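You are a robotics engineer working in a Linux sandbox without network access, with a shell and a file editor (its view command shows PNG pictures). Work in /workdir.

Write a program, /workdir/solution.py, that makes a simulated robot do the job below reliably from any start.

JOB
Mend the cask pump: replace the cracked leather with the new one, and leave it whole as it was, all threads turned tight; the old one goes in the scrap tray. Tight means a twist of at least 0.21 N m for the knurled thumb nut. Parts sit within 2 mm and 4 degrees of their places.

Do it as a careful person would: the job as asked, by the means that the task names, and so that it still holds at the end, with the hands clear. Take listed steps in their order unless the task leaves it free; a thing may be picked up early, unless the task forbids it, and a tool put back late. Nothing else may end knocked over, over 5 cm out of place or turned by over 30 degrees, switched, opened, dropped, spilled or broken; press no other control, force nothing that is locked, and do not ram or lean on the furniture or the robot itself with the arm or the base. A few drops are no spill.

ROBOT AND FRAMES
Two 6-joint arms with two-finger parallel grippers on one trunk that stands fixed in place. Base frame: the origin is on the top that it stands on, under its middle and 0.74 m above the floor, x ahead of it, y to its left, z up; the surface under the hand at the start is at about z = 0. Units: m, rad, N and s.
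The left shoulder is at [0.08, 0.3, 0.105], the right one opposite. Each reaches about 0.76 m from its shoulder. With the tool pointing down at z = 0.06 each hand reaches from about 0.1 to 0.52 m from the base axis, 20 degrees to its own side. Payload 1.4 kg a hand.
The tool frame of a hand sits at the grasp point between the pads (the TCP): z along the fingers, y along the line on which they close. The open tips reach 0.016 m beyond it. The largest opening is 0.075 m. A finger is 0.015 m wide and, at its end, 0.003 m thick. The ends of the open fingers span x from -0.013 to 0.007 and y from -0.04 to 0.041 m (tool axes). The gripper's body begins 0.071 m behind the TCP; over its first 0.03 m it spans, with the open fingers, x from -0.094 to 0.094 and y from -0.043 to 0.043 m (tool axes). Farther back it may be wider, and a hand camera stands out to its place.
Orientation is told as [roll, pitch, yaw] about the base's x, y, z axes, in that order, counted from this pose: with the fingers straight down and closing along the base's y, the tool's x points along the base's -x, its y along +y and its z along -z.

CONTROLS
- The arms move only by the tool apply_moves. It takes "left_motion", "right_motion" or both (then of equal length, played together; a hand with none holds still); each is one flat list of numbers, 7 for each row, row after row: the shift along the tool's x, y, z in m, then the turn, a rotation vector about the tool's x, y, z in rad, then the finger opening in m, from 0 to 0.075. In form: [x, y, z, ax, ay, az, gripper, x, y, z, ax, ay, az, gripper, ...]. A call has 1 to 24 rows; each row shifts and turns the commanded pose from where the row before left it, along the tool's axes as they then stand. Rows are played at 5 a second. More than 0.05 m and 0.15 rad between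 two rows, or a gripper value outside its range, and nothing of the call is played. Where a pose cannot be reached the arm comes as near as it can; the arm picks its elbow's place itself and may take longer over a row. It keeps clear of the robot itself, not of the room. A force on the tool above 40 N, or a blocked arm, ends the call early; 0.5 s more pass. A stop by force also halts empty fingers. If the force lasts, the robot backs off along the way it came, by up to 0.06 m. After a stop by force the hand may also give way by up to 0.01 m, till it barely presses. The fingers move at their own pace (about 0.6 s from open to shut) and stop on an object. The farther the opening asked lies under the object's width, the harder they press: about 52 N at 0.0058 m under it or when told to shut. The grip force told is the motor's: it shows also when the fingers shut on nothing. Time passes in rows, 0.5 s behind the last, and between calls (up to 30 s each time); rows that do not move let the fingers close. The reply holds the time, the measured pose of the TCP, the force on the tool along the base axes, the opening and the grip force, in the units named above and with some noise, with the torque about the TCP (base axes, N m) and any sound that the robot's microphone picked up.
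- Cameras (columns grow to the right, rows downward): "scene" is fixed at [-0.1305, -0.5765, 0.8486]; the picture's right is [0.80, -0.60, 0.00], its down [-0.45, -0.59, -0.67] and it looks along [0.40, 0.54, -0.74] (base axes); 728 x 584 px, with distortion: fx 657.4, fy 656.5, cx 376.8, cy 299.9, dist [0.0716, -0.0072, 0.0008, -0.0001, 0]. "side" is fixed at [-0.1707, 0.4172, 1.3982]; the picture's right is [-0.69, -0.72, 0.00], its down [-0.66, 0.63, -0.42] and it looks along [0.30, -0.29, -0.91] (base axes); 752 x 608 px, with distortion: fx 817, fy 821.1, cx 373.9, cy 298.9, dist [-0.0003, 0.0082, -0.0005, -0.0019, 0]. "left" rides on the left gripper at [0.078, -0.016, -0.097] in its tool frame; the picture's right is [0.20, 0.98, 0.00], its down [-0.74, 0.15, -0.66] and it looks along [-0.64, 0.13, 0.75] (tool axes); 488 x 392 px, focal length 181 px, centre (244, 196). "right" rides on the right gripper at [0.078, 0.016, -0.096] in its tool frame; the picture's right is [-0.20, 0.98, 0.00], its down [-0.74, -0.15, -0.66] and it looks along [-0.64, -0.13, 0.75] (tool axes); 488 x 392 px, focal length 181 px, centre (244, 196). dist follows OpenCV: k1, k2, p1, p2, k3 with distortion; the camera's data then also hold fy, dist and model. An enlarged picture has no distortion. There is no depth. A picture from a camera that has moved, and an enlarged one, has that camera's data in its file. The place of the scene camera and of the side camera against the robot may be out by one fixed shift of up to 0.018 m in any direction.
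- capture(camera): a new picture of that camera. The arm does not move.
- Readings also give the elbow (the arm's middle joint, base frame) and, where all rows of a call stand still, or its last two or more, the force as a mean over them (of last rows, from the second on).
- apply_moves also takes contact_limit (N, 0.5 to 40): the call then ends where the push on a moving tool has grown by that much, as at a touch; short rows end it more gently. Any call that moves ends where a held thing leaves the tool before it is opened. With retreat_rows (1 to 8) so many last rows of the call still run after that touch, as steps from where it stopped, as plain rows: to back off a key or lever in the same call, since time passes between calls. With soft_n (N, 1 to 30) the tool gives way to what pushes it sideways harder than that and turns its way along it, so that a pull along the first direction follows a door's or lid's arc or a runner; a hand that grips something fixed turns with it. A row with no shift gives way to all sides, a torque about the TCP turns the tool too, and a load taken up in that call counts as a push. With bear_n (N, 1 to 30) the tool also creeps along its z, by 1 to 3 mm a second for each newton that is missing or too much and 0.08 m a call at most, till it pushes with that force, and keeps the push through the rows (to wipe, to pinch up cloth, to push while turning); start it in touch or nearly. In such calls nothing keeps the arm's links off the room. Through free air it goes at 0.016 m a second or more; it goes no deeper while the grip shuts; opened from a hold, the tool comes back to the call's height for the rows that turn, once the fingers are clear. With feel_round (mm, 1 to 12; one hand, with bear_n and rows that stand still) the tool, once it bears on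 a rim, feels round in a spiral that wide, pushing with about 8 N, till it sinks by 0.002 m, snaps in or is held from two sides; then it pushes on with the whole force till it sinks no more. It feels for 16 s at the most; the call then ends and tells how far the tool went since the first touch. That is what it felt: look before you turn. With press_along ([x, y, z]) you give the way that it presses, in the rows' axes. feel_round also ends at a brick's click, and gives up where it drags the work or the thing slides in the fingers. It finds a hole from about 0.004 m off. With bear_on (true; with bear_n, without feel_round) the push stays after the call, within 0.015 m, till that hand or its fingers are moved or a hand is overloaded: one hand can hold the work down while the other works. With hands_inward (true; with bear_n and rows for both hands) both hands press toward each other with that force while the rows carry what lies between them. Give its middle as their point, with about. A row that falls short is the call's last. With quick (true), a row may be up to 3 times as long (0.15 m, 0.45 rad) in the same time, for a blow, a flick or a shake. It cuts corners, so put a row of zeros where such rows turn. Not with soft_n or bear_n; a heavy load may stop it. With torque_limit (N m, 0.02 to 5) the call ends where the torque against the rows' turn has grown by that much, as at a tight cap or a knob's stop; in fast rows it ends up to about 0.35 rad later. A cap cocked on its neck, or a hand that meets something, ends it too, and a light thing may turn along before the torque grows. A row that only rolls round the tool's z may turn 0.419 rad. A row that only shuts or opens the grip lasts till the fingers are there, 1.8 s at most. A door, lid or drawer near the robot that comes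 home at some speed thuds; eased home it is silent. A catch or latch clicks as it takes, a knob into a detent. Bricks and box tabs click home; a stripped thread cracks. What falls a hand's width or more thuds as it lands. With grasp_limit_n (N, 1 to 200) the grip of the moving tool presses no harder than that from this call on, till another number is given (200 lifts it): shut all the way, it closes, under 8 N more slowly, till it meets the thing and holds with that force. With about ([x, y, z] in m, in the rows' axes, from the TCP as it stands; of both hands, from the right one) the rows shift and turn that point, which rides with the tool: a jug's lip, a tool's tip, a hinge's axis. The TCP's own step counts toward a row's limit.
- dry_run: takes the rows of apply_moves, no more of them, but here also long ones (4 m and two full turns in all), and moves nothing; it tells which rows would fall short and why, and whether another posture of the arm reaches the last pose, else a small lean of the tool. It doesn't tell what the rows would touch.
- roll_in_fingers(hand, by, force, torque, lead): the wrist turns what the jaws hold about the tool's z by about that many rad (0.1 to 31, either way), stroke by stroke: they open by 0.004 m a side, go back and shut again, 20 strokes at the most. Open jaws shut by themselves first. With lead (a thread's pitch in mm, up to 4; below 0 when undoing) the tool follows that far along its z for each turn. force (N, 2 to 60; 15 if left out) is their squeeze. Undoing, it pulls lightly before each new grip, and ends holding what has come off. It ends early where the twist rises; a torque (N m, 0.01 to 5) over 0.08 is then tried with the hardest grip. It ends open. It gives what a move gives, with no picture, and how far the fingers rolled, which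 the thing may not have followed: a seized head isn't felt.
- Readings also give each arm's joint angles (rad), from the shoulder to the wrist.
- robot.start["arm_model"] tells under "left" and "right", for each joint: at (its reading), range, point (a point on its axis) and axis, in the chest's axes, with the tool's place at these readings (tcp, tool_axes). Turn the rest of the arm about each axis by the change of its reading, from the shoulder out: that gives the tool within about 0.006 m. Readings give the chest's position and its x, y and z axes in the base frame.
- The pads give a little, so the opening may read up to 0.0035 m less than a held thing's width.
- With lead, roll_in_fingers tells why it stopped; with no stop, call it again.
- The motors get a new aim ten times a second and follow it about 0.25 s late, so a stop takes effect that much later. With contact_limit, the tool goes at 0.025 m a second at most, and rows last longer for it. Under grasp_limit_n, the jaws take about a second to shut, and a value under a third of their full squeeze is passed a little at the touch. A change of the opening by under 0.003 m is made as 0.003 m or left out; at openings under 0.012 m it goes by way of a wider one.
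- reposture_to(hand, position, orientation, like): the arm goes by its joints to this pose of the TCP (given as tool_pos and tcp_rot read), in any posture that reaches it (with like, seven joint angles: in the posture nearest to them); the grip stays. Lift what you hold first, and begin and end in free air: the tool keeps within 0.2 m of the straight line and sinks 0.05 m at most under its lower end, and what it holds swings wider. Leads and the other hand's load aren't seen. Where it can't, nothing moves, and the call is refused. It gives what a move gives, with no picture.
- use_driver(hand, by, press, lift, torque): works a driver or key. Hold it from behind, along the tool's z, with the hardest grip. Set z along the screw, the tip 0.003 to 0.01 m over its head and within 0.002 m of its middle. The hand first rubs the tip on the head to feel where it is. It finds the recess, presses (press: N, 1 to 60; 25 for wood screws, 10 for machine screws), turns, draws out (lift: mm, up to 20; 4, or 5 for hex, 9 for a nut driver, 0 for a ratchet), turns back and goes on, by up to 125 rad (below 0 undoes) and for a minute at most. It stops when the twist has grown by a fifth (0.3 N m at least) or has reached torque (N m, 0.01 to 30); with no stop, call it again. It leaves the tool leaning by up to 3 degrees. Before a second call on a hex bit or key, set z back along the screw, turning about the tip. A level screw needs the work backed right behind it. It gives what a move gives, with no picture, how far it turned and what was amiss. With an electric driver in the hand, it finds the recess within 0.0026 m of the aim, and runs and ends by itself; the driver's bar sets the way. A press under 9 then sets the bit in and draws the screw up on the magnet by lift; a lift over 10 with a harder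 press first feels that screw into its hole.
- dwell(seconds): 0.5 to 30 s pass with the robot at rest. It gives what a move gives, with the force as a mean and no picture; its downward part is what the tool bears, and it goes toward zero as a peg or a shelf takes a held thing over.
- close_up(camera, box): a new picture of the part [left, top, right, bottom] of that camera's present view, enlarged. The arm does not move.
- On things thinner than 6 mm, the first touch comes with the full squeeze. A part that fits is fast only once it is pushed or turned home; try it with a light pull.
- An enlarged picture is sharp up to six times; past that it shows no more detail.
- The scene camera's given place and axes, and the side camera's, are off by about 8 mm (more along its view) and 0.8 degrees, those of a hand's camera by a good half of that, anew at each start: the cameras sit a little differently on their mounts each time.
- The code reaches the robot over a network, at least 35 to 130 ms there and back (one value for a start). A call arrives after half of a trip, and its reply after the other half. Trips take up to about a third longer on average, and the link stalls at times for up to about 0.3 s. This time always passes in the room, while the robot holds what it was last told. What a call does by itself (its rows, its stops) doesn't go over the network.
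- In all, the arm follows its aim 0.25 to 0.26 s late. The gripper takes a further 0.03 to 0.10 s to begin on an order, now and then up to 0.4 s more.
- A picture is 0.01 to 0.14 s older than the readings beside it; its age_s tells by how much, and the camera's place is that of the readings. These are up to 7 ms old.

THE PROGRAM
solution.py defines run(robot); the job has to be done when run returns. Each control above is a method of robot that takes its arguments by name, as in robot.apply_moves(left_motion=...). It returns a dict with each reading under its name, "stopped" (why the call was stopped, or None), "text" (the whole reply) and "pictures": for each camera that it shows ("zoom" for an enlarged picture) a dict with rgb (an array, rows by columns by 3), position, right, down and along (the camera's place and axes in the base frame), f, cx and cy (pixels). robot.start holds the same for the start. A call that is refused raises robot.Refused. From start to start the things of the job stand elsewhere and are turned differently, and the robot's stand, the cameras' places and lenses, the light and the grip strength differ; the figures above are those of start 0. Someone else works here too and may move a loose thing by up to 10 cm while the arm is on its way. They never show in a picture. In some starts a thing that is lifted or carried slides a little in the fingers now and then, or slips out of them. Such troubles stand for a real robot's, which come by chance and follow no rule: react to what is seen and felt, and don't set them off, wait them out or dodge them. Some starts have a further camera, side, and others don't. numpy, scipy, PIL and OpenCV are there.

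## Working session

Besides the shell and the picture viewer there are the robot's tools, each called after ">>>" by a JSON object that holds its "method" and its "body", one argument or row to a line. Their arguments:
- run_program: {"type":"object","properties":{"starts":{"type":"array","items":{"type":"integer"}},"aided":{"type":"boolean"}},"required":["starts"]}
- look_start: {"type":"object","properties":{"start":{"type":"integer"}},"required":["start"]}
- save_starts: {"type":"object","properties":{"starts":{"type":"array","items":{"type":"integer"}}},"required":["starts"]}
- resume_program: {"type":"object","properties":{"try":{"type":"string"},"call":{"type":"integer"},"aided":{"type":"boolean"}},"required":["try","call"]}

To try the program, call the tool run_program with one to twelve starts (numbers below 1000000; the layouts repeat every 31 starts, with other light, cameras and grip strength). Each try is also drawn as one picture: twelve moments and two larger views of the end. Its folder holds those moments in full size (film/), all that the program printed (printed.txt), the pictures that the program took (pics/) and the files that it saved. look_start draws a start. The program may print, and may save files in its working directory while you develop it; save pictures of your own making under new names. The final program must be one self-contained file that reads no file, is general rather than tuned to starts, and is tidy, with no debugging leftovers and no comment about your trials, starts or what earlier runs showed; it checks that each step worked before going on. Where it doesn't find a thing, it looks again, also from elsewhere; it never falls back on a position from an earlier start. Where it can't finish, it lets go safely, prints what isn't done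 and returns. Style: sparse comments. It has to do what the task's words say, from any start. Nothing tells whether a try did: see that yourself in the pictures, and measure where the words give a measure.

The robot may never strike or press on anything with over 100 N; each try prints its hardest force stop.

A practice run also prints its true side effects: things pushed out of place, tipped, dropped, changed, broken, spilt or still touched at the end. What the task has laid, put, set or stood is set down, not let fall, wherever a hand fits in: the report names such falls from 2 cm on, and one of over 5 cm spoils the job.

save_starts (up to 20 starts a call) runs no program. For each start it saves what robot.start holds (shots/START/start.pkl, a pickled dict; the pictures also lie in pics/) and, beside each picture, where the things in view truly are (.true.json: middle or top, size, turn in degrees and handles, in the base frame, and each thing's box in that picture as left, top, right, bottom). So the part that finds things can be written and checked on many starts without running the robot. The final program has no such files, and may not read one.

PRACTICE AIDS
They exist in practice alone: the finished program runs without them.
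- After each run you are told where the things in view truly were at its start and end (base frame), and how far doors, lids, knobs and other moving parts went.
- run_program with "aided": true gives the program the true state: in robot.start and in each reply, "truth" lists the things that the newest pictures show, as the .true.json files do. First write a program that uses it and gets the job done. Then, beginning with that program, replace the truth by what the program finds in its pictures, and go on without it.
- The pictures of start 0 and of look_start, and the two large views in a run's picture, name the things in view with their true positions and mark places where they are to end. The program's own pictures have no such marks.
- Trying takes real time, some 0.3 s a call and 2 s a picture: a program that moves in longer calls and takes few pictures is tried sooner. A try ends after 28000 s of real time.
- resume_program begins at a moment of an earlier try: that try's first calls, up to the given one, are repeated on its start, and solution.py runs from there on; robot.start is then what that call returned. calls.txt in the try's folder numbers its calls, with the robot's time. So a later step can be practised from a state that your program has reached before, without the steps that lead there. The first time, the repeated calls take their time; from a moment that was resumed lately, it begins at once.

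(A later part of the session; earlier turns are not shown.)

```bash
cd /workdir && cat src/i_job.py
```

```text
# ---------------------------------------------------------------- the nuts

PITCH, THREAD = 1.25 * MM, 7.5 * MM
LEAD = PITCH / (2 * np.pi)
SHALLOW = 4 * MM  # a seated nut is taken this much higher, so that the fingertips clear the flange
TIGHT = 0.42


class Thread:
    """A nut and its stud. The nut is turned in strokes, with the hand leaning away from the barrel."""

    def __init__(self, job, nut, stud):
        self.job, self.nut, self.stud = job, nut, stud
        self.turned, self.heights, self.idle = 0.0, [0.0], []
        self.arm = self.tilt = self.low = self.high = None

    def plan(self):
        """Chooses the arm, its tilt and the azimuths between which it swings."""
        nut, step, options = self.nut, 5 * DEG, []
        azimuths = heading(-self.stud[:3, 3]) + np.arange(-20, 21) * step
        for arm, tilt in product(self.job.arms, np.array([45, 41, 37]) * DEG):
            eases = [self.job.ease_at(arm, nut, nut.grasp(azimuth, tilt), raised(self.stud, SHALLOW))
                     for azimuth in azimuths]
            options += [((last - first) * np.cbrt(min(eases[first:last + 1])), arm, tilt, azimuths[first], azimuths[last])
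                        for last in range(len(azimuths)) for first in range(last - 3)]
        worth, self.arm, self.tilt, self.low, self.high = max(options, key=SCORE)
        if worth <= 0:
            raise Trouble("no hand can turn a nut")
        nut.errand = any_way_round(self.stud), [self.arm], [self.tilt]
        log("strokes", self.arm.name, round(self.tilt / DEG), round(self.low / DEG), round(self.high / DEG), round(worth, 1))

    def on_stud(self):
        T = self.nut.pose()
        return NUT_Z - 0.01 < T[2, 3] < STUD_TOP - 0.002 and norm(gap(self.stud, T)[:2]) < 0.005 and lean(T) < 8 * DEG

    def height(self):
        """How far the nut is above its seat, by the newest pictures and the turns since."""
        return float(np.median(self.heights[-7:])) + LEAD * self.turned

    def axis(self):
        return raised(self.stud, min(self.height(), THREAD))

    def level(self):
        return raised(self.stud, np.clip(self.height(), SHALLOW, THREAD))

    def sight(self):
        nut = self.nut
        nut.T = raised(self.stud, nut.T[2, 3] - NUT_Z)
        if self.job.look(self.arm, {nut: spread(0.0003, 0.0003, 0.001, [0.01] * 3)}, nut.surround(0.035)):
            self.heights.append(nut.T[2, 3] - NUT_Z - LEAD * self.turned)
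            return True
        return False

    def grip(self, azimuth):
        """Takes the nut anew, from wherever the hand is."""
        job, arm, nut = self.job, self.arm, self.nut
        grasp, nut.width = nut.grasp(azimuth, self.tilt), nut.holds[0][0]
        if nut.hand:
            job.let_go(arm, nut.opening())
            nut.T = self.axis()
            swing = np.linspace(azimuth + wrap(heading(arm.tool()[:3, 2]) - azimuth), azimuth, 13)
            arm.follow([arm.solve(raised(self.level(), 0.003) @ nut.grasp(a, self.tilt)) for a in swing])
        else:
            job.rest(arm.partner)
            arm.grip, nut.T = nut.opening(), self.axis()
            job.travel(arm, self.level() @ grasp @ nut.approach)
            job.look(arm)
            arm.move(self.level() @ grasp @ nut.approach, rest=0)
            arm.move(self.level() @ grasp @ shift(z=-0.005), 0.006)
        if not (self.sight() or self.sight()):
            raise Lost(nut, "isn't seen on its stud")
        nut.T = self.axis()
        job.grip(arm, nut, self.level() @ grasp)

    def turn(self, angle, rise=0.0, **options):
        """Turns the held nut; gives the clockwise twist that it then takes."""
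        arm, nut, start = self.arm, self.nut, self.nut.pose()
        start[:3, 3] = self.axis()[:3, 3]
        parts = np.linspace(0, 1, int(abs(angle) / (7 * DEG)) + 4)[1:]
        done = arm.follow([arm.solve(moved(start, np.r_[UP * rise * t, UP * angle * t]) @ inv(nut.T)) for t in parts], 0, **options)
        self.turned += gap(start, nut.pose())[5]
        twist = (arm.torque + np.cross(arm.tool()[:3, 3] - start[:3, 3], arm.force))[2] if done else np.inf
        log("turn", round(angle / DEG), round(self.turned / DEG), "twist", round(twist, 2), gap(self.stud, nut.pose())[:3] * 1000, arm.force, "h", round(self.height() * 1000, 2), round((self.heights[-1] + LEAD * self.turned) * 1000, 2))
        return twist

    def comes_off(self):
        """Pulls lightly at the nut and looks whether it has come up."""
        arm, nut, start = self.arm, self.nut, self.arm.tool()
        arm.move(raised(start, self.axis()[2, 3] + 0.018 - nut.pose()[2, 3]), 0.003)
        self.job.look(arm, {nut: nut.play(0.001)}, nut.surround(0.035) - UP * 0.01)
        rise = gap(self.axis(), nut.pose())[2]
        log("pull", round(rise * 1000, 1), arm.force)
        if rise < 0.0045:
            arm.move(start, 0.005, rest=0)
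        return rise >= 0.0045

    def strokes(self):
        return range(int(2 * THREAD / LEAD / (self.high - self.low)))

    def unscrew(self):
        self.heights = [self.nut.pose()[2, 3] - NUT_Z - LEAD * self.turned]
        for _ in self.strokes():
            self.grip(self.low)
            self.turn(self.high - self.low, 0.002)
            if self.height() > THREAD - 0.6 * MM and self.comes_off():
                self.job.lift(self.nut)
                return
        raise Trouble("a nut doesn't come off")

    def set_on(self):
        job, arm, nut = self.job, self.arm, self.nut
        job.fetch(nut)
        top = raised(self.stud, STUD_TOP - NUT_Z) @ spin(self.high - heading(inv(nut.T)[:3, 2]))
        job.hover(nut, top)
        for _ in range(6):
            arm.move(raised(top, 0.004) @ inv(nut.T), 0.003)
            job.look(arm, {nut: nut.play(0.001)}, nut.surround(0.025) - UP * 0.015)
            arm.settle(raised(top, 0.002) @ inv(nut.T), 0.0005, point=nut.T)
            if job.lower(nut, raised(top, NUT_Z + THREAD - STUD_TOP), 0.0025):
                self.turned, self.heights = 0.0, [THREAD]
                return
        raise Trouble("a nut doesn't go over its stud")

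    def run_down(self):
        """Sets the nut on and turns it until it nearly touches the flange."""
        self.plan()
        if self.on_stud():
            self.heights = [self.nut.T[2, 3] - NUT_Z - LEAD * self.turned]
            self.grip(self.high)
        else:
            self.set_on()
        binds = 0
        for _ in self.strokes():
            twist = self.turn(self.low - self.high, -0.001, push=2.0 * (self.height() > THREAD - 1.5 * PITCH), torque_limit=0.5)
            self.idle.append(twist)
            binds = binds + 1 if twist > TIGHT else 0
            if self.height() < (1.5 if binds else 0.6) * MM:
                self.leave()
                return
            if binds > 1:
                self.unscrew()
                raise Trouble("a nut binds on its thread")
            self.grip(self.high)
        raise Trouble("a nut doesn't run down its stud")

    def tighten(self):
        """Gives the nut a quarter turn or so in small steps; tells whether it got tight."""
        goal, enough = self.turned - 70 * DEG, TIGHT + np.clip(np.median(self.idle), 0, 0.15)
        for _ in range(4):
            self.grip(self.high)
            for _ in range(30):
                twist = self.turn(-7 * DEG)
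                if twist > enough:
                    self.leave()
                    return twist < np.inf
                if wrap(heading(self.arm.tool()[:3, 2]) - self.low) < 4 * DEG:
                    break
            if self.turned < goal:
                break
        self.leave()
        return False

    def leave(self):
        self.job.let_go(self.arm, self.nut.opening())
        self.nut.T = self.axis()
        self.job.withdraw(self.arm, self.nut)


# ---------------------------------------------------------------- the job

TRIES = 12


class Job(Handler):
    def __init__(self, robot):
        super().__init__(robot)
        self.robot = robot
        self.threads = [Thread(self, nut, stud) for nut, stud in zip(self.nuts, STUDS)]
        self.barrel.errand = self.barrel.homes[:1], self.arms, self.barrel.tilts
        self.old.errand = [], self.arms, self.old.tilts
        self.new.errand = any_way_round(self.new.homes[0]), self.arms, self.new.tilts

    def set_aside(self, thing):
        for _ in range(5):
            if thing.parked and thing.upright():
                return
            self.shunt(thing)
        raise Trouble(f"the {thing.name} doesn't come to stand on the table")

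    def take_off_nuts(self):
        for thread in self.threads:
            if thread.on_stud():
                thread.plan()
                thread.unscrew()
                self.park(thread.nut)
            with suppress(OutOfReach):  # there is more room once the barrel is off
                self.set_aside(thread.nut)

    def take_off_barrel(self):
        for thing in (*filter(Thing.over_pump, self.nuts), self.barrel):
            self.set_aside(thing)
        self.old.T = self.old.homes[0]
        for nut in self.nuts:
            self.set_aside(nut)

    def in_tray(self):
        return (np.abs(apply(inv(self.tray.T) @ self.old.T, self.old.points)) < (0.056, 0.071, 0.034)).all()

    def scrap_old_leather(self):
        old, tray = self.old, self.tray
        if not self.in_tray():
            old.errand = any_way_round(raised(tray.T, TRAY_FLOOR)), self.arms, old.tilts
            self.fetch(old)
            self.hover(old, self.turned_for(old, raised(tray.T, 0.04)))
            if not self.look(old.hand, {tray: tray.resting(0.008, 0.05)}):
                self.find(tray)
            self.put(old, self.turned_for(old, raised(tray.T, TRAY_FLOOR)))
        if not self.in_tray():
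            raise Trouble("the cracked leather isn't in the tray")

    def seat_new_leather(self):
        new, seat = self.new, self.new.homes[0]
        if not new.sits(seat):
            self.fetch(new)
            self.put(new, self.turned_for(new, seat))
        if not new.sits(seat):
            raise Trouble("the new leather doesn't lie flat in its seat")

    def refit_barrel(self):
        barrel, place = self.barrel, self.barrel.homes[0]
        if barrel.sits(place):
            return
        self.set_aside(barrel)
        self.find(self.new)
        self.seat_new_leather()
        self.stand_back()
        self.fetch(barrel)
        arm = barrel.hand
        self.hover(barrel, place)
        watcher = self.face(UP * STUD_TOP, 0.26, [arm.partner])
        above = raised(place, STUD_TOP - FLANGE_Z + 0.004)

        def watch():
            if watcher:
                self.look(watcher, {barrel: spread([0.0015] * 3, [0.025] * 3)}, box(UP * 0.09, 0.05, 0.08, 0.08))

        for _ in range(5):
            for _ in range(5):
                watch()
                miss = gap(above, barrel.pose())
                log("above", miss * 1000, arm.force)
                if norm(miss * [1, 1, 0.3, 0.03, 0.03, STUD_Y]) < 0.0009:
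                    break
                if norm(miss[:3]) > 0.003:
                    with arm.learning():
                        arm.move(above @ inv(barrel.T), 0.002)
                arm.settle(above @ inv(barrel.T), 0.0006, point=barrel.T)
            if self.lower(barrel, raised(above, -0.009), 0.003) and self.lower(barrel, place, 0.003):
                self.leave(barrel, place)
                watch()
                break
            with arm.learning():
                arm.move(raised(above, 0.008) @ inv(barrel.T), 0.003)
        if not barrel.sits(place):
            raise Trouble("the barrel doesn't go down over the studs")

    def put_on_nuts(self):
        for thread in self.threads:
            if not (thread.on_stud() and thread.idle and thread.height() < 1.5 * MM):
                thread.run_down()

    def tighten_nuts(self):
        """In turn, because one nut alone would tip the barrel."""
        running = 0
        for thread in self.threads * 10:
            running = running + 1 if thread.tighten() else 0
            if running == 4:
                return
        raise Trouble("the nuts don't get tight")

    def free_hands(self, lost=None):
        for arm in self.arms:
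            thing = arm.held
            if thing and thing is not lost and not any(t.nut is thing and t.on_stud() for t in self.threads):
                self.park(thing)
            elif thing or (lost and lost.T is not None and norm(gap(arm.tool(), lost.pose())[:3]) < lost.size):
                self.let_go(arm, (thing or lost).opening())
                self.withdraw(arm, thing or lost)

    def persist(self, step):
        """Does a step; after a mishap it frees the hands, finds what was lost and tries again."""
        mishap = None
        for self.mishaps in range(TRIES):
            try:
                if mishap:
                    lost = mishap.thing if isinstance(mishap, Lost) else None
                    self.free_hands(lost)
                    if lost and lost.T is not None:
                        self.find(lost)
                return step()
            except Trouble as trouble:
                print(f"Held up: {trouble}.")
                log_trouble(trouble)
                mishap = trouble
        raise mishap

    def give_up(self):
        """Sets down what the hands hold and draws them back."""
        for _ in range(3):
            with suppress(Trouble):
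                self.free_hands()
                self.stand_back()
                return

    def steps(self):
        return [self.survey, self.take_off_nuts, self.take_off_barrel, self.scrap_old_leather, self.seat_new_leather,
                self.refit_barrel, self.put_on_nuts, self.tighten_nuts, self.stand_back]


def run(robot):
    job = Job(robot)
    steps = job.steps()
    try:
        job.look_round()
        while steps:
            job.persist(steps[0])
            steps.pop(0)
        print("The pump is mended, both nuts are tight and the cracked leather is in the scrap tray.")
    except Exception as trouble:
        print(f"Stopped: {trouble}. Not done: {', '.join(step.__name__.replace('_', ' ') for step in steps)}.")
        job.give_up()
```

```bash
cd /workdir && cat src/h_hand.py
```

```text
# ---------------------------------------------------------------- taking and placing

ANY_TILT = np.array([15, 0, 30, 40, 45, 50, 55, -15, -30, -35, -42, -50, -55]) * DEG
PROBES = np.array([(0, 0), (0, 0), (0, 1), (0, -1), (1, 0), (-1, 0), (0, 0)]) * 1.2 * MM


def any_way_round(T):
    return [T @ spin(angle) for angle in AROUND]


class Handler(Finder):
    def grip(self, arm, thing, T, squeeze=None):
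        arm.move(T)
        arm.settle(T, tries=4)
        if gap(T, arm.tool())[2] > 0.0008 and not thing.over_pump():  # the fingertips stand on the table
            arm.move(raised(arm.tool(), 0.0006))
        least = (0.8 if thing.upright() else 0.45) * thing.width - 0.002
        arm.set_grip(least - 0.005, grasp_limit_n=squeeze or thing.squeeze)
        if not least < arm.width < thing.width + 0.004:
            log("width", arm.width)
            raise Lost(thing, "isn't between the fingers")
        if not thing.over_pump():  # the jaws have centred it
            thing.T = shift(*T[:3, 1] * (T[:3, 1] @ gap(T, arm.tool())[:3])) @ thing.T
        thing.give(arm)

    def let_go(self, arm, opening):
        arm.bear(0.0)
        if arm.held:
            arm.held.give(None)
        arm.set_grip(opening, grasp_limit_n=200)
        if arm.rows_played > 150:
            arm.take_command()

    def withdraw(self, arm, thing):
        arm.move(raised(arm.tool(), 0.003), rest=0)
        arm.move(arm.tool() @ thing.approach, 0.008)

    def check_place(self, arm, thing, sigma, margin):
        """Looks at a thing that should stand within about sigma of where it is thought to be."""
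        turn, loose, tip = (0.03, 0.0003, 0.005) if thing.upright() else (0.15, thing.size / 80, thing.size / 4)
        doubt = thing.resting(sigma, turn, *(0.0015, 0.04) if thing.over_pump() else (loose, tip))
        if not any(self.look(arm, {thing: doubt}, thing.surround(margin * scale)) for scale in (1, 0.7)):
            raise Lost(thing, "isn't where it should be")

    def pick(self, arm, thing, grasp, squeeze=None):
        self.rest(arm.partner)
        thing.width = thing.span(grasp, thing.T)
        tool = thing.T @ grasp
        openings = np.minimum(thing.opening() + np.array([16, 8, 0]) * MM, OPEN)
        room, arm.grip = max(((self.room(arm, arm.solve(tool), width, thing, 0.003), width) for width in openings), key=SCORE)
        azimuth = heading(np.cross(tool[:3, 1], UP))
        tilt = -np.arctan2(tool[2, 0], -tool[2, 2])

        def check(sigma, margin):
            self.check_place(arm, thing, sigma, margin)
            turn = 0 if abs(thing.T[2, 2]) > 0.9 else gap(tool, thing.T @ grasp)[5]
            fresh = thing.grasp(azimuth + turn, tilt, thing.T)
            if fresh is None or self.room(arm, arm.solve(thing.T @ fresh), ignore=thing) < room - 0.008:
                raise Lost(thing, "has moved")
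            return thing.T @ fresh

        lookout = raised(tool @ thing.approach, 0.4 * thing.size)
        self.travel(arm, lookout if self.ease(arm, [lookout]) > 0 else tool @ thing.approach)
        self.travel(arm, check(0.008, 0.05) @ thing.approach)
        arm.move(check(0.003, 0.035) @ shift(z=-0.005), 0.006)
        self.grip(arm, thing, check(0.0015, 0.03), squeeze)

    def lift(self, thing):
        arm = thing.hand
        goal = raised(arm.tool(), thing.clearance)
        arm.bear(thing.weight)
        arm.move(goal, 0.003)
        self.check_hold(thing)
        if gap(arm.tool(), goal)[2] > 0.4 * thing.clearance and arm.settle(goal, 0.003) > 0.4 * thing.clearance:
            arm.move(raised(goal, -thing.clearance), 0.003)
            raise Lost(thing, "sticks")

    def check_hold(self, thing):
        if thing.hand.width < thing.hand.grip + 0.002:
            thing.hand.lose()

    def ease_at(self, arm, thing, grasp, place):
        T, width = place @ grasp, thing.span(grasp, place)
        ease = self.ease(arm, [T, raised(T, thing.clearance), T @ thing.approach], width + SPARE, thing)
        return min(ease, self.ease(arm, [T], width, thing)) if ease > 0 else ease

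    def best_place(self, arm, thing, grasp, places):
        best = (-1.0, None)
        for place in places:
            best = max(best, (self.ease_at(arm, thing, grasp, place), place), key=SCORE)
            if best[0] > 0.95:
                break
        return best

    def takes(self, thing, T, arms, tilts):
        """The arms and grasps with which a thing can be taken from T, the easiest first."""
        azimuths = AROUND + (heading(T[:3, 2]) if abs(T[2, 2]) < 0.99 else 0)
        grasps = [thing.grasp(azimuth, tilt, T) for tilt in tilts for azimuth in azimuths]
        options = []
        for grasp, arm in product([grasp for grasp in grasps if grasp is not None], arms):
            comfort = 1 - 0.1 * norm((arm.solve(T @ grasp) - REST)[4:])
            options.append((self.ease_at(arm, thing, grasp, T) * comfort * self.whim(), arm, grasp))
        return sorted((option for option in options if option[0] > 0), key=SCORE, reverse=True)

    def allowed(self, thing, arm, grasp):
        """Near a shoulder the robot is asked, too."""
        if norm(thing.T[:3, 3] - self.foot_near(thing.T[:3, 3])) > 0.24:
            return True
        near, there = (arm.solve(thing.T @ grasp @ T) for T in (thing.approach, np.eye(4)))
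        return arm.allows([*np.linspace(arm.joints(), near, 12), *np.linspace(near, there, 4)])

    def any_takes(self, thing):
        """The takes at any tilt; if need be the hand comes close to what stands around, or brushes the leaflet."""
        for self.berth in BERTH - np.arange(4) * 12 * MM:
            options = [option for option in self.takes(thing, thing.T, self.arms, ANY_TILT) if self.allowed(thing, *option[1:])]
            if sum(map(SCORE, options)) > 1.5:
                break
        self.berth = BERTH
        if not options:
            raise OutOfReach(thing, "lies where no hand can take it")
        return options

    def take(self, thing, places, arms, tilts):
        """Takes an upright thing in the easiest way that brings it to one of the places, if there is any."""
        best = (0.0, None, None)
        for ease, arm, grasp in self.takes(thing, thing.T, arms, tilts)[:16 * thing.upright()]:
            if ease > 1.05 * best[0] and self.allowed(thing, arm, grasp):
                best = max(best, (ease * self.best_place(arm, thing, grasp, places)[0], arm, grasp), key=SCORE)
        ease, arm, grasp = best
        if arm:
            log("take", thing.name, arm.name, round(ease, 2), round(heading(grasp[:3, 2]) / DEG), round(180 - lean(grasp) / DEG))
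            self.pick(arm, thing, grasp)
            self.lift(thing)
        return ease > 0

    def shunt(self, thing):
        """Takes a thing however it lies and sets it down in a better way."""
        if not thing.upright():
            return self.turn_up(thing)
        if not self.take(thing, self.free_places(thing), self.arms, thing.tilts):
            _, arm, grasp = self.any_takes(thing)[0]
            log("take anyhow", thing.name, arm.name, round(_, 2), round(180 - lean(grasp) / DEG))
            self.pick(arm, thing, grasp)
            self.lift(thing)
        return self.park(thing)

    def fetch(self, thing):
        """Takes a thing up for its errand."""
        for _ in range(6):
            if self.take(thing, *thing.errand):
                return
            self.shunt(thing)
        raise Trouble(f"no hand can bring the {thing.name} to its place")

    def turning_places(self, arm, thing):
        """Free places on the table along whose x axis the hand can lean far both ways, with their ease."""
        options = []
        for point, across in product(self.free_points(thing, 0, 0.525), (-80, -70, 70, 80)):
            if norm(point - arm.foot()) < 0.36:
                place = shift(*point) @ spin(heading(point - arm.foot()) + across * DEG)
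                poses = [place @ aimed(UP * height, 0, tilt * DEG) for tilt in (45, -35) for height in (0.025, 0.05)]
                options.append((self.ease(arm, poses + [T @ thing.approach for T in poses[::2]], OPEN, thing, 0.02), place))
        options.sort(key=lambda option: 0.5 * norm(option[1][:3, 3] - thing.middle()) - option[0])
        options = [option for option in options if option[0] > 0]
        return options[:3] + options[3::len(options) // 5 + 1]

    def turn_up(self, thing):
        """Sets a fallen thing down so that it leans less, or at least so that the next grip can bring that about."""
        sites = [option for arm in self.arms for option in self.turning_places(arm, thing)]
        best = (-np.inf, None, None, None)
        takes = [(1.0, thing.hand, inv(thing.T))] if thing.hand else self.any_takes(thing)
        for (ease, arm, grasp), tilt in product(takes, range(-65, 70, 5)):
            turned = thing.touching(aimed(np.zeros(3), 0, tilt * DEG) @ inv(grasp))
            settled = thing.settled(turned)
            rest, fall, askew = lean(settled), norm(gap(turned, settled)[3:]), abs(grasp[2, 1])
            worth = -rest - fall - 0.5 * askew * (1 - askew)
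            if fall > (3 if askew > 0.2 else 17 if rest > DEG else 90) * DEG:
                continue
            for (room, site), half in product(sites, (0, np.pi)):
                if worth + 0.4 * min(ease, room) > best[0]:
                    place = site @ spin(half - heading(turned[:3, 2] + [0.01, 0, 0])) @ turned
                    least = min(ease, room, self.ease_at(arm, thing, grasp, place))
                    awkward = rest > DEG and not (half or thing.round)
                    if least > 0:
                        best = max(best, (worth + 0.4 * (least - awkward), arm, grasp, place), key=SCORE)
        _, arm, grasp, place = best
        log("turn up", "sites", len(sites), "takes", len(takes))
        if arm is None:
            raise OutOfReach(thing, "lies where no hand can take it")
        log("turn up", thing.name, arm.name, round(lean(thing.T) / DEG), round(lean(place) / DEG), round(180 - lean(thing.T @ grasp) / DEG), round(grasp[2, 1], 1), place[:3, 3] * 1000)
        if not thing.hand:
            self.pick(arm, thing, grasp)
            self.lift(thing)
        self.put(thing, thing.touching(place @ grasp @ thing.T))

    def hover(self, thing, place):
        """Brings a held thing over its place and finds how it sits in the fingers."""
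        arm = thing.hand
        for _ in range(3):
            self.travel(arm, raised(place, thing.clearance) @ inv(thing.T))
            self.check_hold(thing)
            if not self.look(arm, {thing: thing.play(0.002)}, thing.surround(0.035)):
                self.look(arm, {thing: thing.play(0.004 + thing.size / 40)}, thing.surround(0.025))
            if norm(gap(raised(place, thing.clearance), thing.pose())[:3]) < 0.005:
                break

    def lower(self, thing, place, slack, push=0.0):
        """Lowers a held thing into its place, trying round about while a rim holds it up; tells whether it got there."""
        arm, aside = thing.hand, np.zeros(2)
        for probe, following in zip(PROBES, PROBES[1:]):
            arm.move(shift(*aside, -0.003) @ place @ inv(thing.T), 0.002)
            miss = gap(place, thing.pose())
            log("lowered", thing.name, miss * 1000, arm.force)
            if miss[2] > slack and push:
                arm.move(raised(arm.tool(), -0.002), push=push)
                log("pushed", thing.name, gap(place, thing.pose()) * 1000, arm.force)
            if thing.pose()[2, 3] < place[2, 3] + slack:
                return True
            aside = np.clip(aside + following - probe + 0.7 * (probe - miss[:2]), -0.005, 0.005)
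            arm.move(shift(*aside, miss[2] + 0.003) @ place @ inv(thing.T), 0.002, rest=0)
        return False

    def leave(self, thing, place):
        """Lets go of a thing that has been set down, and sees how it stands."""
        arm = thing.hand
        self.let_go(arm, thing.opening())
        thing.T = thing.settled(shift(*gap(place, thing.T)[:2]) @ place, apply(place, thing.points)[:, 2].min())
        self.withdraw(arm, thing)
        self.check_place(arm, thing, 0.0025, 0.03)

    def turned_for(self, thing, place):
        """The place for a held round thing, turned so that the hand gets there most easily."""
        place = self.best_place(thing.hand, thing, inv(thing.T), any_way_round(place))[1]
        if place is None:
            raise Trouble(f"the {thing.name} can't be brought to its place")
        return place

    def put(self, thing, place):
        arm = thing.hand
        self.hover(thing, place)
        arm.move(raised(place, 0.008) @ inv(thing.T), 0.005)
        self.look(arm, {thing: thing.play(0.001)}, thing.surround(0.03))
        on_pump = place[2, 3] > SEAT_Z - MM
        if on_pump:
            arm.settle(raised(place, 0.006) @ inv(thing.T), 0.0006)
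        self.lower(thing, place, 0.0012 if on_pump else 0.01)
        self.leave(thing, place)

    def foot_near(self, point):
        return self.nearest_arms(point)[0].foot()

    def free_points(self, thing, berth, right=0.4):
        """Points of the table that have room for a thing and give the arms' ways a berth, the nearest first."""
        ends = [(arm.foot(), np.zeros(3)) for arm in self.arms]
        ends += [(self.foot_near(t.T[:3, 3]), t.T[:3, 3]) for t in (self.tray, self.new) if t.hand is None]
        ways, here = np.vstack([np.linspace(a, b, 20) for a, b in ends]), thing.pose()[:3, 3]
        points = apply(self.mast.T, list(product(np.arange(0.16, 0.53, 0.025), np.arange(-right, 0.41, 0.025), [0])))
        beyond_pump = np.maximum(points @ self.mast.T[:3, 0] + 0.04, 0)
        for point in points[np.argsort(cdist([here], points)[0] + beyond_pump)]:
            ball = np.r_[point + UP * 0.01, thing.size / 3 + 0.05][None]
            if (norm(point - self.foot_near(point)) > 0.22 and cdist([point], ways).min() >= berth
                    and all(distance(ball, t.solids, t.pose(), 0.1) > 0.03 * (t is self.leaflet) for t in self.known(thing))):
                yield point

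    def free_places(self, thing):
        held = heading(inv(thing.T)[:3, 2]) if thing.hand else 0
        return [shift(*point) @ spin(heading(point - self.foot_near(point)) - held + turn * DEG)
                for point in self.free_points(thing, 0.13 * (thing is self.barrel)) for turn in (0, -30, 30)]

    def park(self, thing):
        """Sets a held thing down where it is easy to take for its errand."""
        best = (0.0, None)
        for place in self.free_places(thing):
            ease = self.ease_at(thing.hand, thing, inv(thing.T), place)
            if ease > best[0] + 0.1:
                handy = self.takes(thing, place, *thing.errand[1:])
                best = max(best, (ease * (0.1 + 0.3 * sum(map(SCORE, handy[:3]))), place), key=SCORE)
            if best[0] > 0.85:
                break
        if best[1] is None:
            self.turn_up(thing)
        else:
            self.put(thing, best[1])
            thing.parked = True
```

```bash
cd /workdir && cat src/g_find.py
```

```text
# ---------------------------------------------------------------- finding things

GRID = 0.004
WORKPLACE = np.array([0.35, 0.0, 0.0])
LEAFLET_YAWS, LEAFLET_XS, LEAFLET_YS = np.arange(-42, 43, 6) * DEG, np.arange(0.1, 0.9, 0.01), np.linspace(0.79, -0.79, 159)


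def patches(picture, camera, thing, grid):
    """For each point of a grid on the table, how much the picture has patches of the thing's colours above it."""
    score = 0
    for look, height, radius in thing.marks:
        uv = picture.project(apply(inv(camera), grid + UP * height * MM))
        tints, shown = sample(picture.tints, np.clip(uv, -9, 9999)), picture.shows(uv)
        tints -= np.median(tints[shown], axis=0) - TINTS[0] if shown.any() else 0
        own, table = (np.exp(-np.square(tints - TINTS[k]).sum(-1) / 0.06) for k in (LOOKS.index(look), 0))
        patch = shown * np.maximum(own - table, 0) / (own + table + 0.05)
        score += sum(s * cv2.GaussianBlur(patch, (0, 0), k * radius * MM / GRID) for s, k in ((1, 0.55), (-1, 1.3)))
    return score


def blobs(picture, camera, thing, grid, before=None):
    """Likewise for a mirroring thing: how much a round patch stands out, and differs from an earlier picture."""
    _, height, radius = thing.marks[0]
    X = apply(inv(camera), grid + UP * height * MM)
    across = np.cross(X, [0, 1, 0])
    axes = [v / np.linalg.norm(v, axis=-1, keepdims=True) * radius * MM for v in (across, np.cross(X, across))]

    def spokes(picture):
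        uv, *ends = (np.float32(np.clip(picture.project(X + v), -99, 9999)) for v in (0, *axes))
        image = np.log(picture.smooth + 14)
        image -= np.median(sample(image, uv)[picture.shows(uv) & shown], axis=0)
        for angle in AROUND[::2]:
            way = np.cos(angle) * (ends[0] - uv) + np.sin(angle) * (ends[1] - uv)
            yield np.array([sample(image, uv + k * way) for k in (0.5, 0.7, 0.9, 1.4, 1.7)])

    def step(a, b):
        return np.abs(a - b).max(-1)

    shown = picture.shows(picture.project(X))
    if not shown.any():
        return shown * 0.0
    rim = change = inside = 0
    for now, then in zip(spokes(picture), spokes(before or picture)):
        rim += np.clip((step(now[:3], now[3]).max(0) - 0.7 * step(now[3], now[4])) / 0.15, 0, 1) / 12
        change += np.clip((step(now[:3], then[:3]).mean(0) - 0.5 * step(now[4], then[4])) / 0.12, 0, 1) / 12
        inside += now[:3].mean(0) / 12
    r, g, b = np.moveaxis(inside, -1, 0)
    coloured = sum(np.square(np.maximum(np.abs(value - usual) / span - 1, 0))
                   for value, usual, span in ((r - g, -0.05, 0.12), (g - b, -0.1, 0.18), (g, -0.15, 0.45)))
    known = before.shows(before.project(X)) if before else False
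    return shown * rim ** 2 * np.exp(-2 * coloured) * np.where(known, 0.1 + change, 0.7)


def leaflet_votes(picture, camera, scene):
    """How well the leaflet's figures show, for each turn about the base and each place in cm after that turn."""
    pairs = []
    for corners in FIGURES:
        for a, b in zip(np.array(corners), np.roll(corners, -1, 0)):
            out = 1.2 * (b - a)[::-1] * [1, -1] / norm(b - a)
            pairs += [(p + out, p - out) for p in np.linspace(a, b, int(norm(b - a) / 2) + 2)[1:-1]]
    column, row = np.round(pairs).astype(int).T[..., None]
    coarse = np.stack(np.meshgrid(*(np.arange(2, size, 4) for size in picture.size)), -1)
    clear = np.isinf(cast(scene, picture.rays(coarse.reshape(-1, 2)))[0]).reshape(coarse.shape[:2])
    blue = np.log(cv2.GaussianBlur(picture.smooth[..., 2], (0, 0), 1.2) + 14)
    blue[cv2.resize(np.uint8(clear), blue.shape[::-1]) == 0] = np.nan
    y, up = np.meshgrid(np.linspace(1, -1, 201), np.linspace(1, 0, 31))
    strip, slide, scores = np.stack([-0.098 + 0.149 * up, y, 0.257 * up], -1), np.arange(len(LEAFLET_YS)), []
    for yaw, x in product(LEAFLET_YAWS, LEAFLET_XS):
        uv = picture.project(apply(inv(camera) @ spin(yaw) @ shift(x), strip))
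        outer, inner = np.where(picture.shows(uv), sample(blue, np.clip(uv, -9, 9999)), np.nan)[row, column + slide]
        votes = np.clip((outer - inner) / 0.25, -1, 1)
        scores.append(np.nansum(votes, 0) / np.sqrt(len(votes) * (np.isfinite(votes).sum(0) + 1)))
    scores = np.maximum(scores, 0).reshape(len(LEAFLET_YAWS), len(LEAFLET_XS), -1) ** 2
    return 0.3 * scores + 0.7 * maximum_filter(scores, (1, 5, 3))


class Finder(World):
    votes = 0.0

    def scene(self, camera, *but):
        parts = [(thing.shape(), thing.pose()) for thing in self.known(*but)] + self.arms[0].parts() + self.arms[1].parts()
        return [(solids, inv(camera) @ T) for solids, T in parts]

    def floor(self, point, but):
        """The height of what lies under a point."""
        top = max(point[2], BOARD_TOP + 0.02)
        below = [(thing.solids, shift(-point[0], -point[1], -top) @ thing.T)
                 for thing in self.known(but) if thing in (self.base, self.tray)]
        return max(top - cast(below, -UP[None])[0][0], 0.0)

    def guesses(self, thing, eye, spot):
        """The ways in which a thing may lie so that it is seen from `eye` at a spot."""
        for (angle, side), level in product(thing.rests, (0, BOARD_TOP, SEAT_Z)):
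            lying = pose(rot([0, angle * DEG, 0])) @ spin(-side * DEG) @ shift(*-thing.middle(np.eye(4)))
            height = -apply(lying, thing.points)[:, 2].min()
            point = eye + (spot - eye) * (eye[2] - level - height) / (eye[2] - spot[2])
            floor = self.floor(point, thing)
            if abs(floor - level) < 0.012:
                yaws = 1 if angle % 180 == 0 and thing.round else thing.yaws
                yield [shift(*point[:2], floor + height) @ spin(2 * np.pi * k / yaws) @ lying for k in range(yaws)]

    def match(self, picture, camera, thing, groups, sigma, loose, tip=0.005):
        """How well the best of these guesses fits, and its pose."""
        others, best = self.scene(camera, thing, self.leaflet), (0.0, None)

        def fitted(T, sigma, turn):
            fit = Fit(picture, lambda x: [(thing.solids, inv(camera) @ T @ nudge(x)), *others],
                      thing.resting(sigma, turn, loose, tip, T))
            framed = picture.shows(picture.project(apply(fit.scene[0][1], thing.points))).mean()
            whole = len(Outline(picture, fit.scene[:1], 1).uv) / max(framed, 0.1)
            return fit.quality(0, max((len(fit.hits) + whole) / 2.1, 20), thing.faint(T)), T @ nudge(fit.x)

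        for group in groups:
            if best[0] < 0.93:
                rough = sorted((fitted(T, sigma, 2.5 / thing.yaws) for T in group), key=SCORE, reverse=True)
                best = max(best, rough[0], *(fitted(T, sigma / 2, 0.08) for _, T in rough[:2]), key=SCORE)
        log_match(picture, camera, thing, best)
        return best

    def spots(self, eye, picture, thing, middle, reach):
        """Points near `middle` where the picture may show the thing, the likeliest first."""
        steps, camera = np.arange(-reach, reach, GRID), eye.camera()
        grid = np.stack(np.meshgrid(middle[0] + steps, middle[1] + steps, 0.0), -1)[:, :, 0]
        score = blobs(picture, camera, thing, grid, eye.before) if thing in self.nuts else patches(picture, camera, thing, grid)
        peaks = (score == maximum_filter(score, 9)) & (score > 0.03)
        points, score = grid[peaks] + UP * thing.marks[0][1] * MM, score[peaks]
        rays = apply(inv(camera), points)
        far = np.linalg.norm(rays, axis=1)
        met, look = cast(self.scene(camera, thing), rays / far[:, None])
        odds = {"hand": 0.4, "paper": 0.5, "steel": 0.4, "steel face": 0.1, "hole": 0.1, "brass": 0.1}
        score *= np.array([odds.get(name, 1) for name in LOOKS])[look] * np.where(met > far - 0.12, 1, 0.3)
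        return points[np.argsort(-score)[:(score > 0.03).sum()]]

    def spot(self, eye, thing, middle, reach):
        """Searches one camera's view for a thing; gives how well it fits, and its pose or None."""
        picture = eye.picture(box(middle * [1, 1, 0] + UP * thing.size / 3, reach, reach, thing.size / 3))
        best = (thing.proof, None)
        for point in self.spots(eye, picture, thing, middle, reach)[:4 + self.mishaps]:
            picture = eye.picture(box(point, 0.6 * thing.size + 0.04))
            groups = self.guesses(thing, eye.camera()[:3, 3], point)
            found = self.match(picture, eye.camera(), thing, groups, 0.003 + thing.size / 9, 0.001 + thing.size / 100, 0.008)
            best = max(best, found, key=SCORE)
            if best[0] > thing.proof + 0.17:
                break
        return best

    def eyes(self, point):
        """Sets of cameras, one after another, each ready to look at a point."""
        yield self.cameras
        for arm in self.nearest_arms(point):
            poses = sorted(self.sights(arm, point * [1, 1, 0], 0.4, 0.04, (5, 20, 35)), key=lambda T: T[0, 3])
            for T in poses[:1] + poses[1:][-1:]:
                self.rest(arm.partner)
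                self.travel(arm, T)
                yield [arm, *self.cameras]

    def candidates(self, thing, middle, reaches):
        for eyes in self.eyes(middle):
            for reach in reaches:
                quality, T = max((self.spot(eye, thing, middle, reach) for eye in eyes), key=SCORE)
                if T is not None:
                    yield quality, T
        raise Lost(thing, "can't be found")

    def nearest_arms(self, point):
        return sorted(self.arms, key=lambda arm: norm(arm.foot() - point))

    def face(self, point, reach, arms=None):
        """Brings a hand's camera close to a point; gives that arm."""
        for arm in arms or self.nearest_arms(point):
            poses = [] if arm.held else self.sights(arm, point, reach, 0.035)
            if poses:
                if not arms:
                    self.rest(arm.partner)
                arm.grip = OPEN
                self.travel(arm, poses[0])
                return arm
        return None

    def at_home(self, thing, last):
        """Looks whether a thing that was last over the pump is on its place there, perhaps askew."""
        homes = [T for T in thing.homes if norm(T[:2, 3] - last[:2]) < 0.04 and last[2] > SEAT_Z - 0.01]
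        if not homes:
            return False
        thing.T, thing.missing = homes[-1], False
        arm = self.face(thing.T[:3, 3], 0.14 + thing.size)
        if not arm:
            return False
        self.look(arm)
        for sigma, loose, tip in ((0.002, 0.002, 0.03), (0.008, 0.004, 0.15)):
            quality, T = self.match(arm.picture(thing.surround(0.03)), arm.camera(), thing, [homes], sigma, loose, tip)
            if quality > 0.7:
                thing.T = T
                return self.look(arm, {thing: thing.resting(0.002, 0.02, 0.002, 0.02)}, thing.surround(0.04))
        return False

    def find(self, thing):
        """Finds a thing anew, beginning where it was last, and makes sure of it from close by."""
        last = thing.T[:3, 3]
        if self.at_home(thing, last):
            return
        thing.missing = True
        self.stand_back()
        for first, T in self.candidates(thing, last, (0.17, 0.45)):
            point = thing.middle(T)
            thing.T, thing.missing = thing.settled(T, self.floor(point, thing)), False
            arm, quality = self.face(point, 0.17 + thing.size), first - 0.15
            if arm:
                groups = [[thing.T], *self.guesses(thing, point + UP, point)]
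                quality, T = self.match(arm.picture(thing.surround(0.03)), arm.camera(), thing, groups, 0.008, 0.002)
            if 0.7 * quality + 0.3 * first > thing.proof:
                thing.T = thing.settled(T, self.floor(thing.middle(T), thing))
                return
            thing.missing = True

    def note_leaflet(self, eyes):
        """Adds these cameras' votes for the leaflet's pose; tells whether it is sure."""
        for eye in eyes:
            self.votes += leaflet_votes(eye.picture(), inv(self.mast.T) @ eye.camera(), self.scene(eye.camera(), self.leaflet))
        yaw, x, y = np.unravel_index(self.votes.argmax(), self.votes.shape)
        if self.votes.max() > 0.25:
            self.leaflet.T = self.mast.T @ spin(LEAFLET_YAWS[yaw]) @ shift(LEAFLET_XS[x], LEAFLET_YS[y])
            log_leaflet(self)
        return self.votes.max() > 0.7

    def draw_back(self, arm):
        """Up and back from the start, after a swing toward the middle if that leaves more room."""
        def way(swing):
            aside = arm.joints() + [swing, 0, 0, 0, 0, 0]
            path = [*np.linspace(arm.joints(), aside, 5), *np.linspace(aside, np.r_[aside[0], REST[1:]], 16)]
            return min(self.room(arm, joints, enough=0.012) for joints in path[6:]) - 0.1 * swing, path

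        arm.follow(max(map(way, (0, 0.08, 0.16, 0.24)), key=SCORE)[1])

    def find_pump(self):
        """Looks before and after drawing the arms back, and makes the pump's frame the common one."""
        parts = [(self.base, np.eye(4)), (self.barrel, self.barrel.homes[0]), *zip(self.nuts, STUDS)]
        whole = [Solid(apply(T, solid.points) / MM, LOOKS[solid.look], solid.traced) for thing, T in parts for solid in thing.solids]
        pump = Thing("pump", whole, marks=[("green", 45, 35), ("board", 24, 70), ("brass", 130, 28)], proof=0.45)
        seen = {eye: self.spot(eye, pump, WORKPLACE, 0.4) for eye in self.cameras}
        pump.T = max(seen.values(), key=SCORE)[1]
        self.things.append(pump)
        self.note_leaflet(self.cameras + self.arms)
        for arm in self.arms:
            self.draw_back(arm)
        self.note_leaflet(self.cameras + self.arms)
        seen = {eye: max(seen[eye], self.spot(eye, pump, WORKPLACE, 0.4), key=SCORE) for eye in self.cameras}
        pump.T = max(seen.values(), key=SCORE)[1]
        if pump.T is None:
            pump.T = next(self.candidates(pump, WORKPLACE, (0.4,)))[1]
        self.things.remove(pump)
        for eye in self.cameras + self.arms:
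            T = seen.get(eye, (0, None))[1]
            T = pump.T if T is None or norm(gap(T, pump.T)) > 0.15 else T
            eye.origin = inv(shift(*T[:2 if eye in self.arms else 3, 3]) @ spin(heading(T[:3, 0])))
        for thing in self.known():
            thing.T = self.arms[0].origin @ thing.T
        for thing, T in parts:
            thing.T = T

    def find_leaflet(self):
        """The drawn-back hands are above its top, so they may swing round to look for it."""
        sure = self.note_leaflet([])
        for arm, turn in product(self.arms, (-0.4, -0.8, REST[0])):
            if not sure:
                arm.follow(np.linspace(arm.joints(), np.r_[turn, REST[1:3], 1.45, REST[4:]], 6), rest=2)
                sure = self.note_leaflet([arm, *self.cameras])

    def calibrate(self, arm):
        """Learns an arm's error from pictures of the pump, the first of them from afar."""
        for reach, room in ((0.36, 0.07), (0.24, 0.035)):
            for T in (T for scale in (1, 0.6, 0.3) for T in self.sights(arm, UP * SEAT_Z, reach, room * scale)[:8:2]):
                self.travel(arm, T)
                if self.look(arm, {self.barrel: self.barrel.resting(0.0005, 0.005)}):
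                    break
            else:
                raise Trouble(f"the {arm.name} hand's camera doesn't find the pump")
        self.rest(arm)

    def look_round(self):
        for arm in self.arms:
            arm.take_command()
            arm.find_mount()
        self.find_pump()
        self.find_leaflet()
        for arm in self.arms:
            arm.find_mount()

    def survey(self):
        self.stand_back()
        for arm in self.arms:
            self.calibrate(arm)
        for eye in self.cameras:
            eye.before = eye.picture(box(np.zeros(3), 0.35, 0.45, 0))
        for thing in (self.tray, self.new):
            thing.T = thing.settled(next(self.candidates(thing, np.zeros(3), (0.4,)))[1])
```

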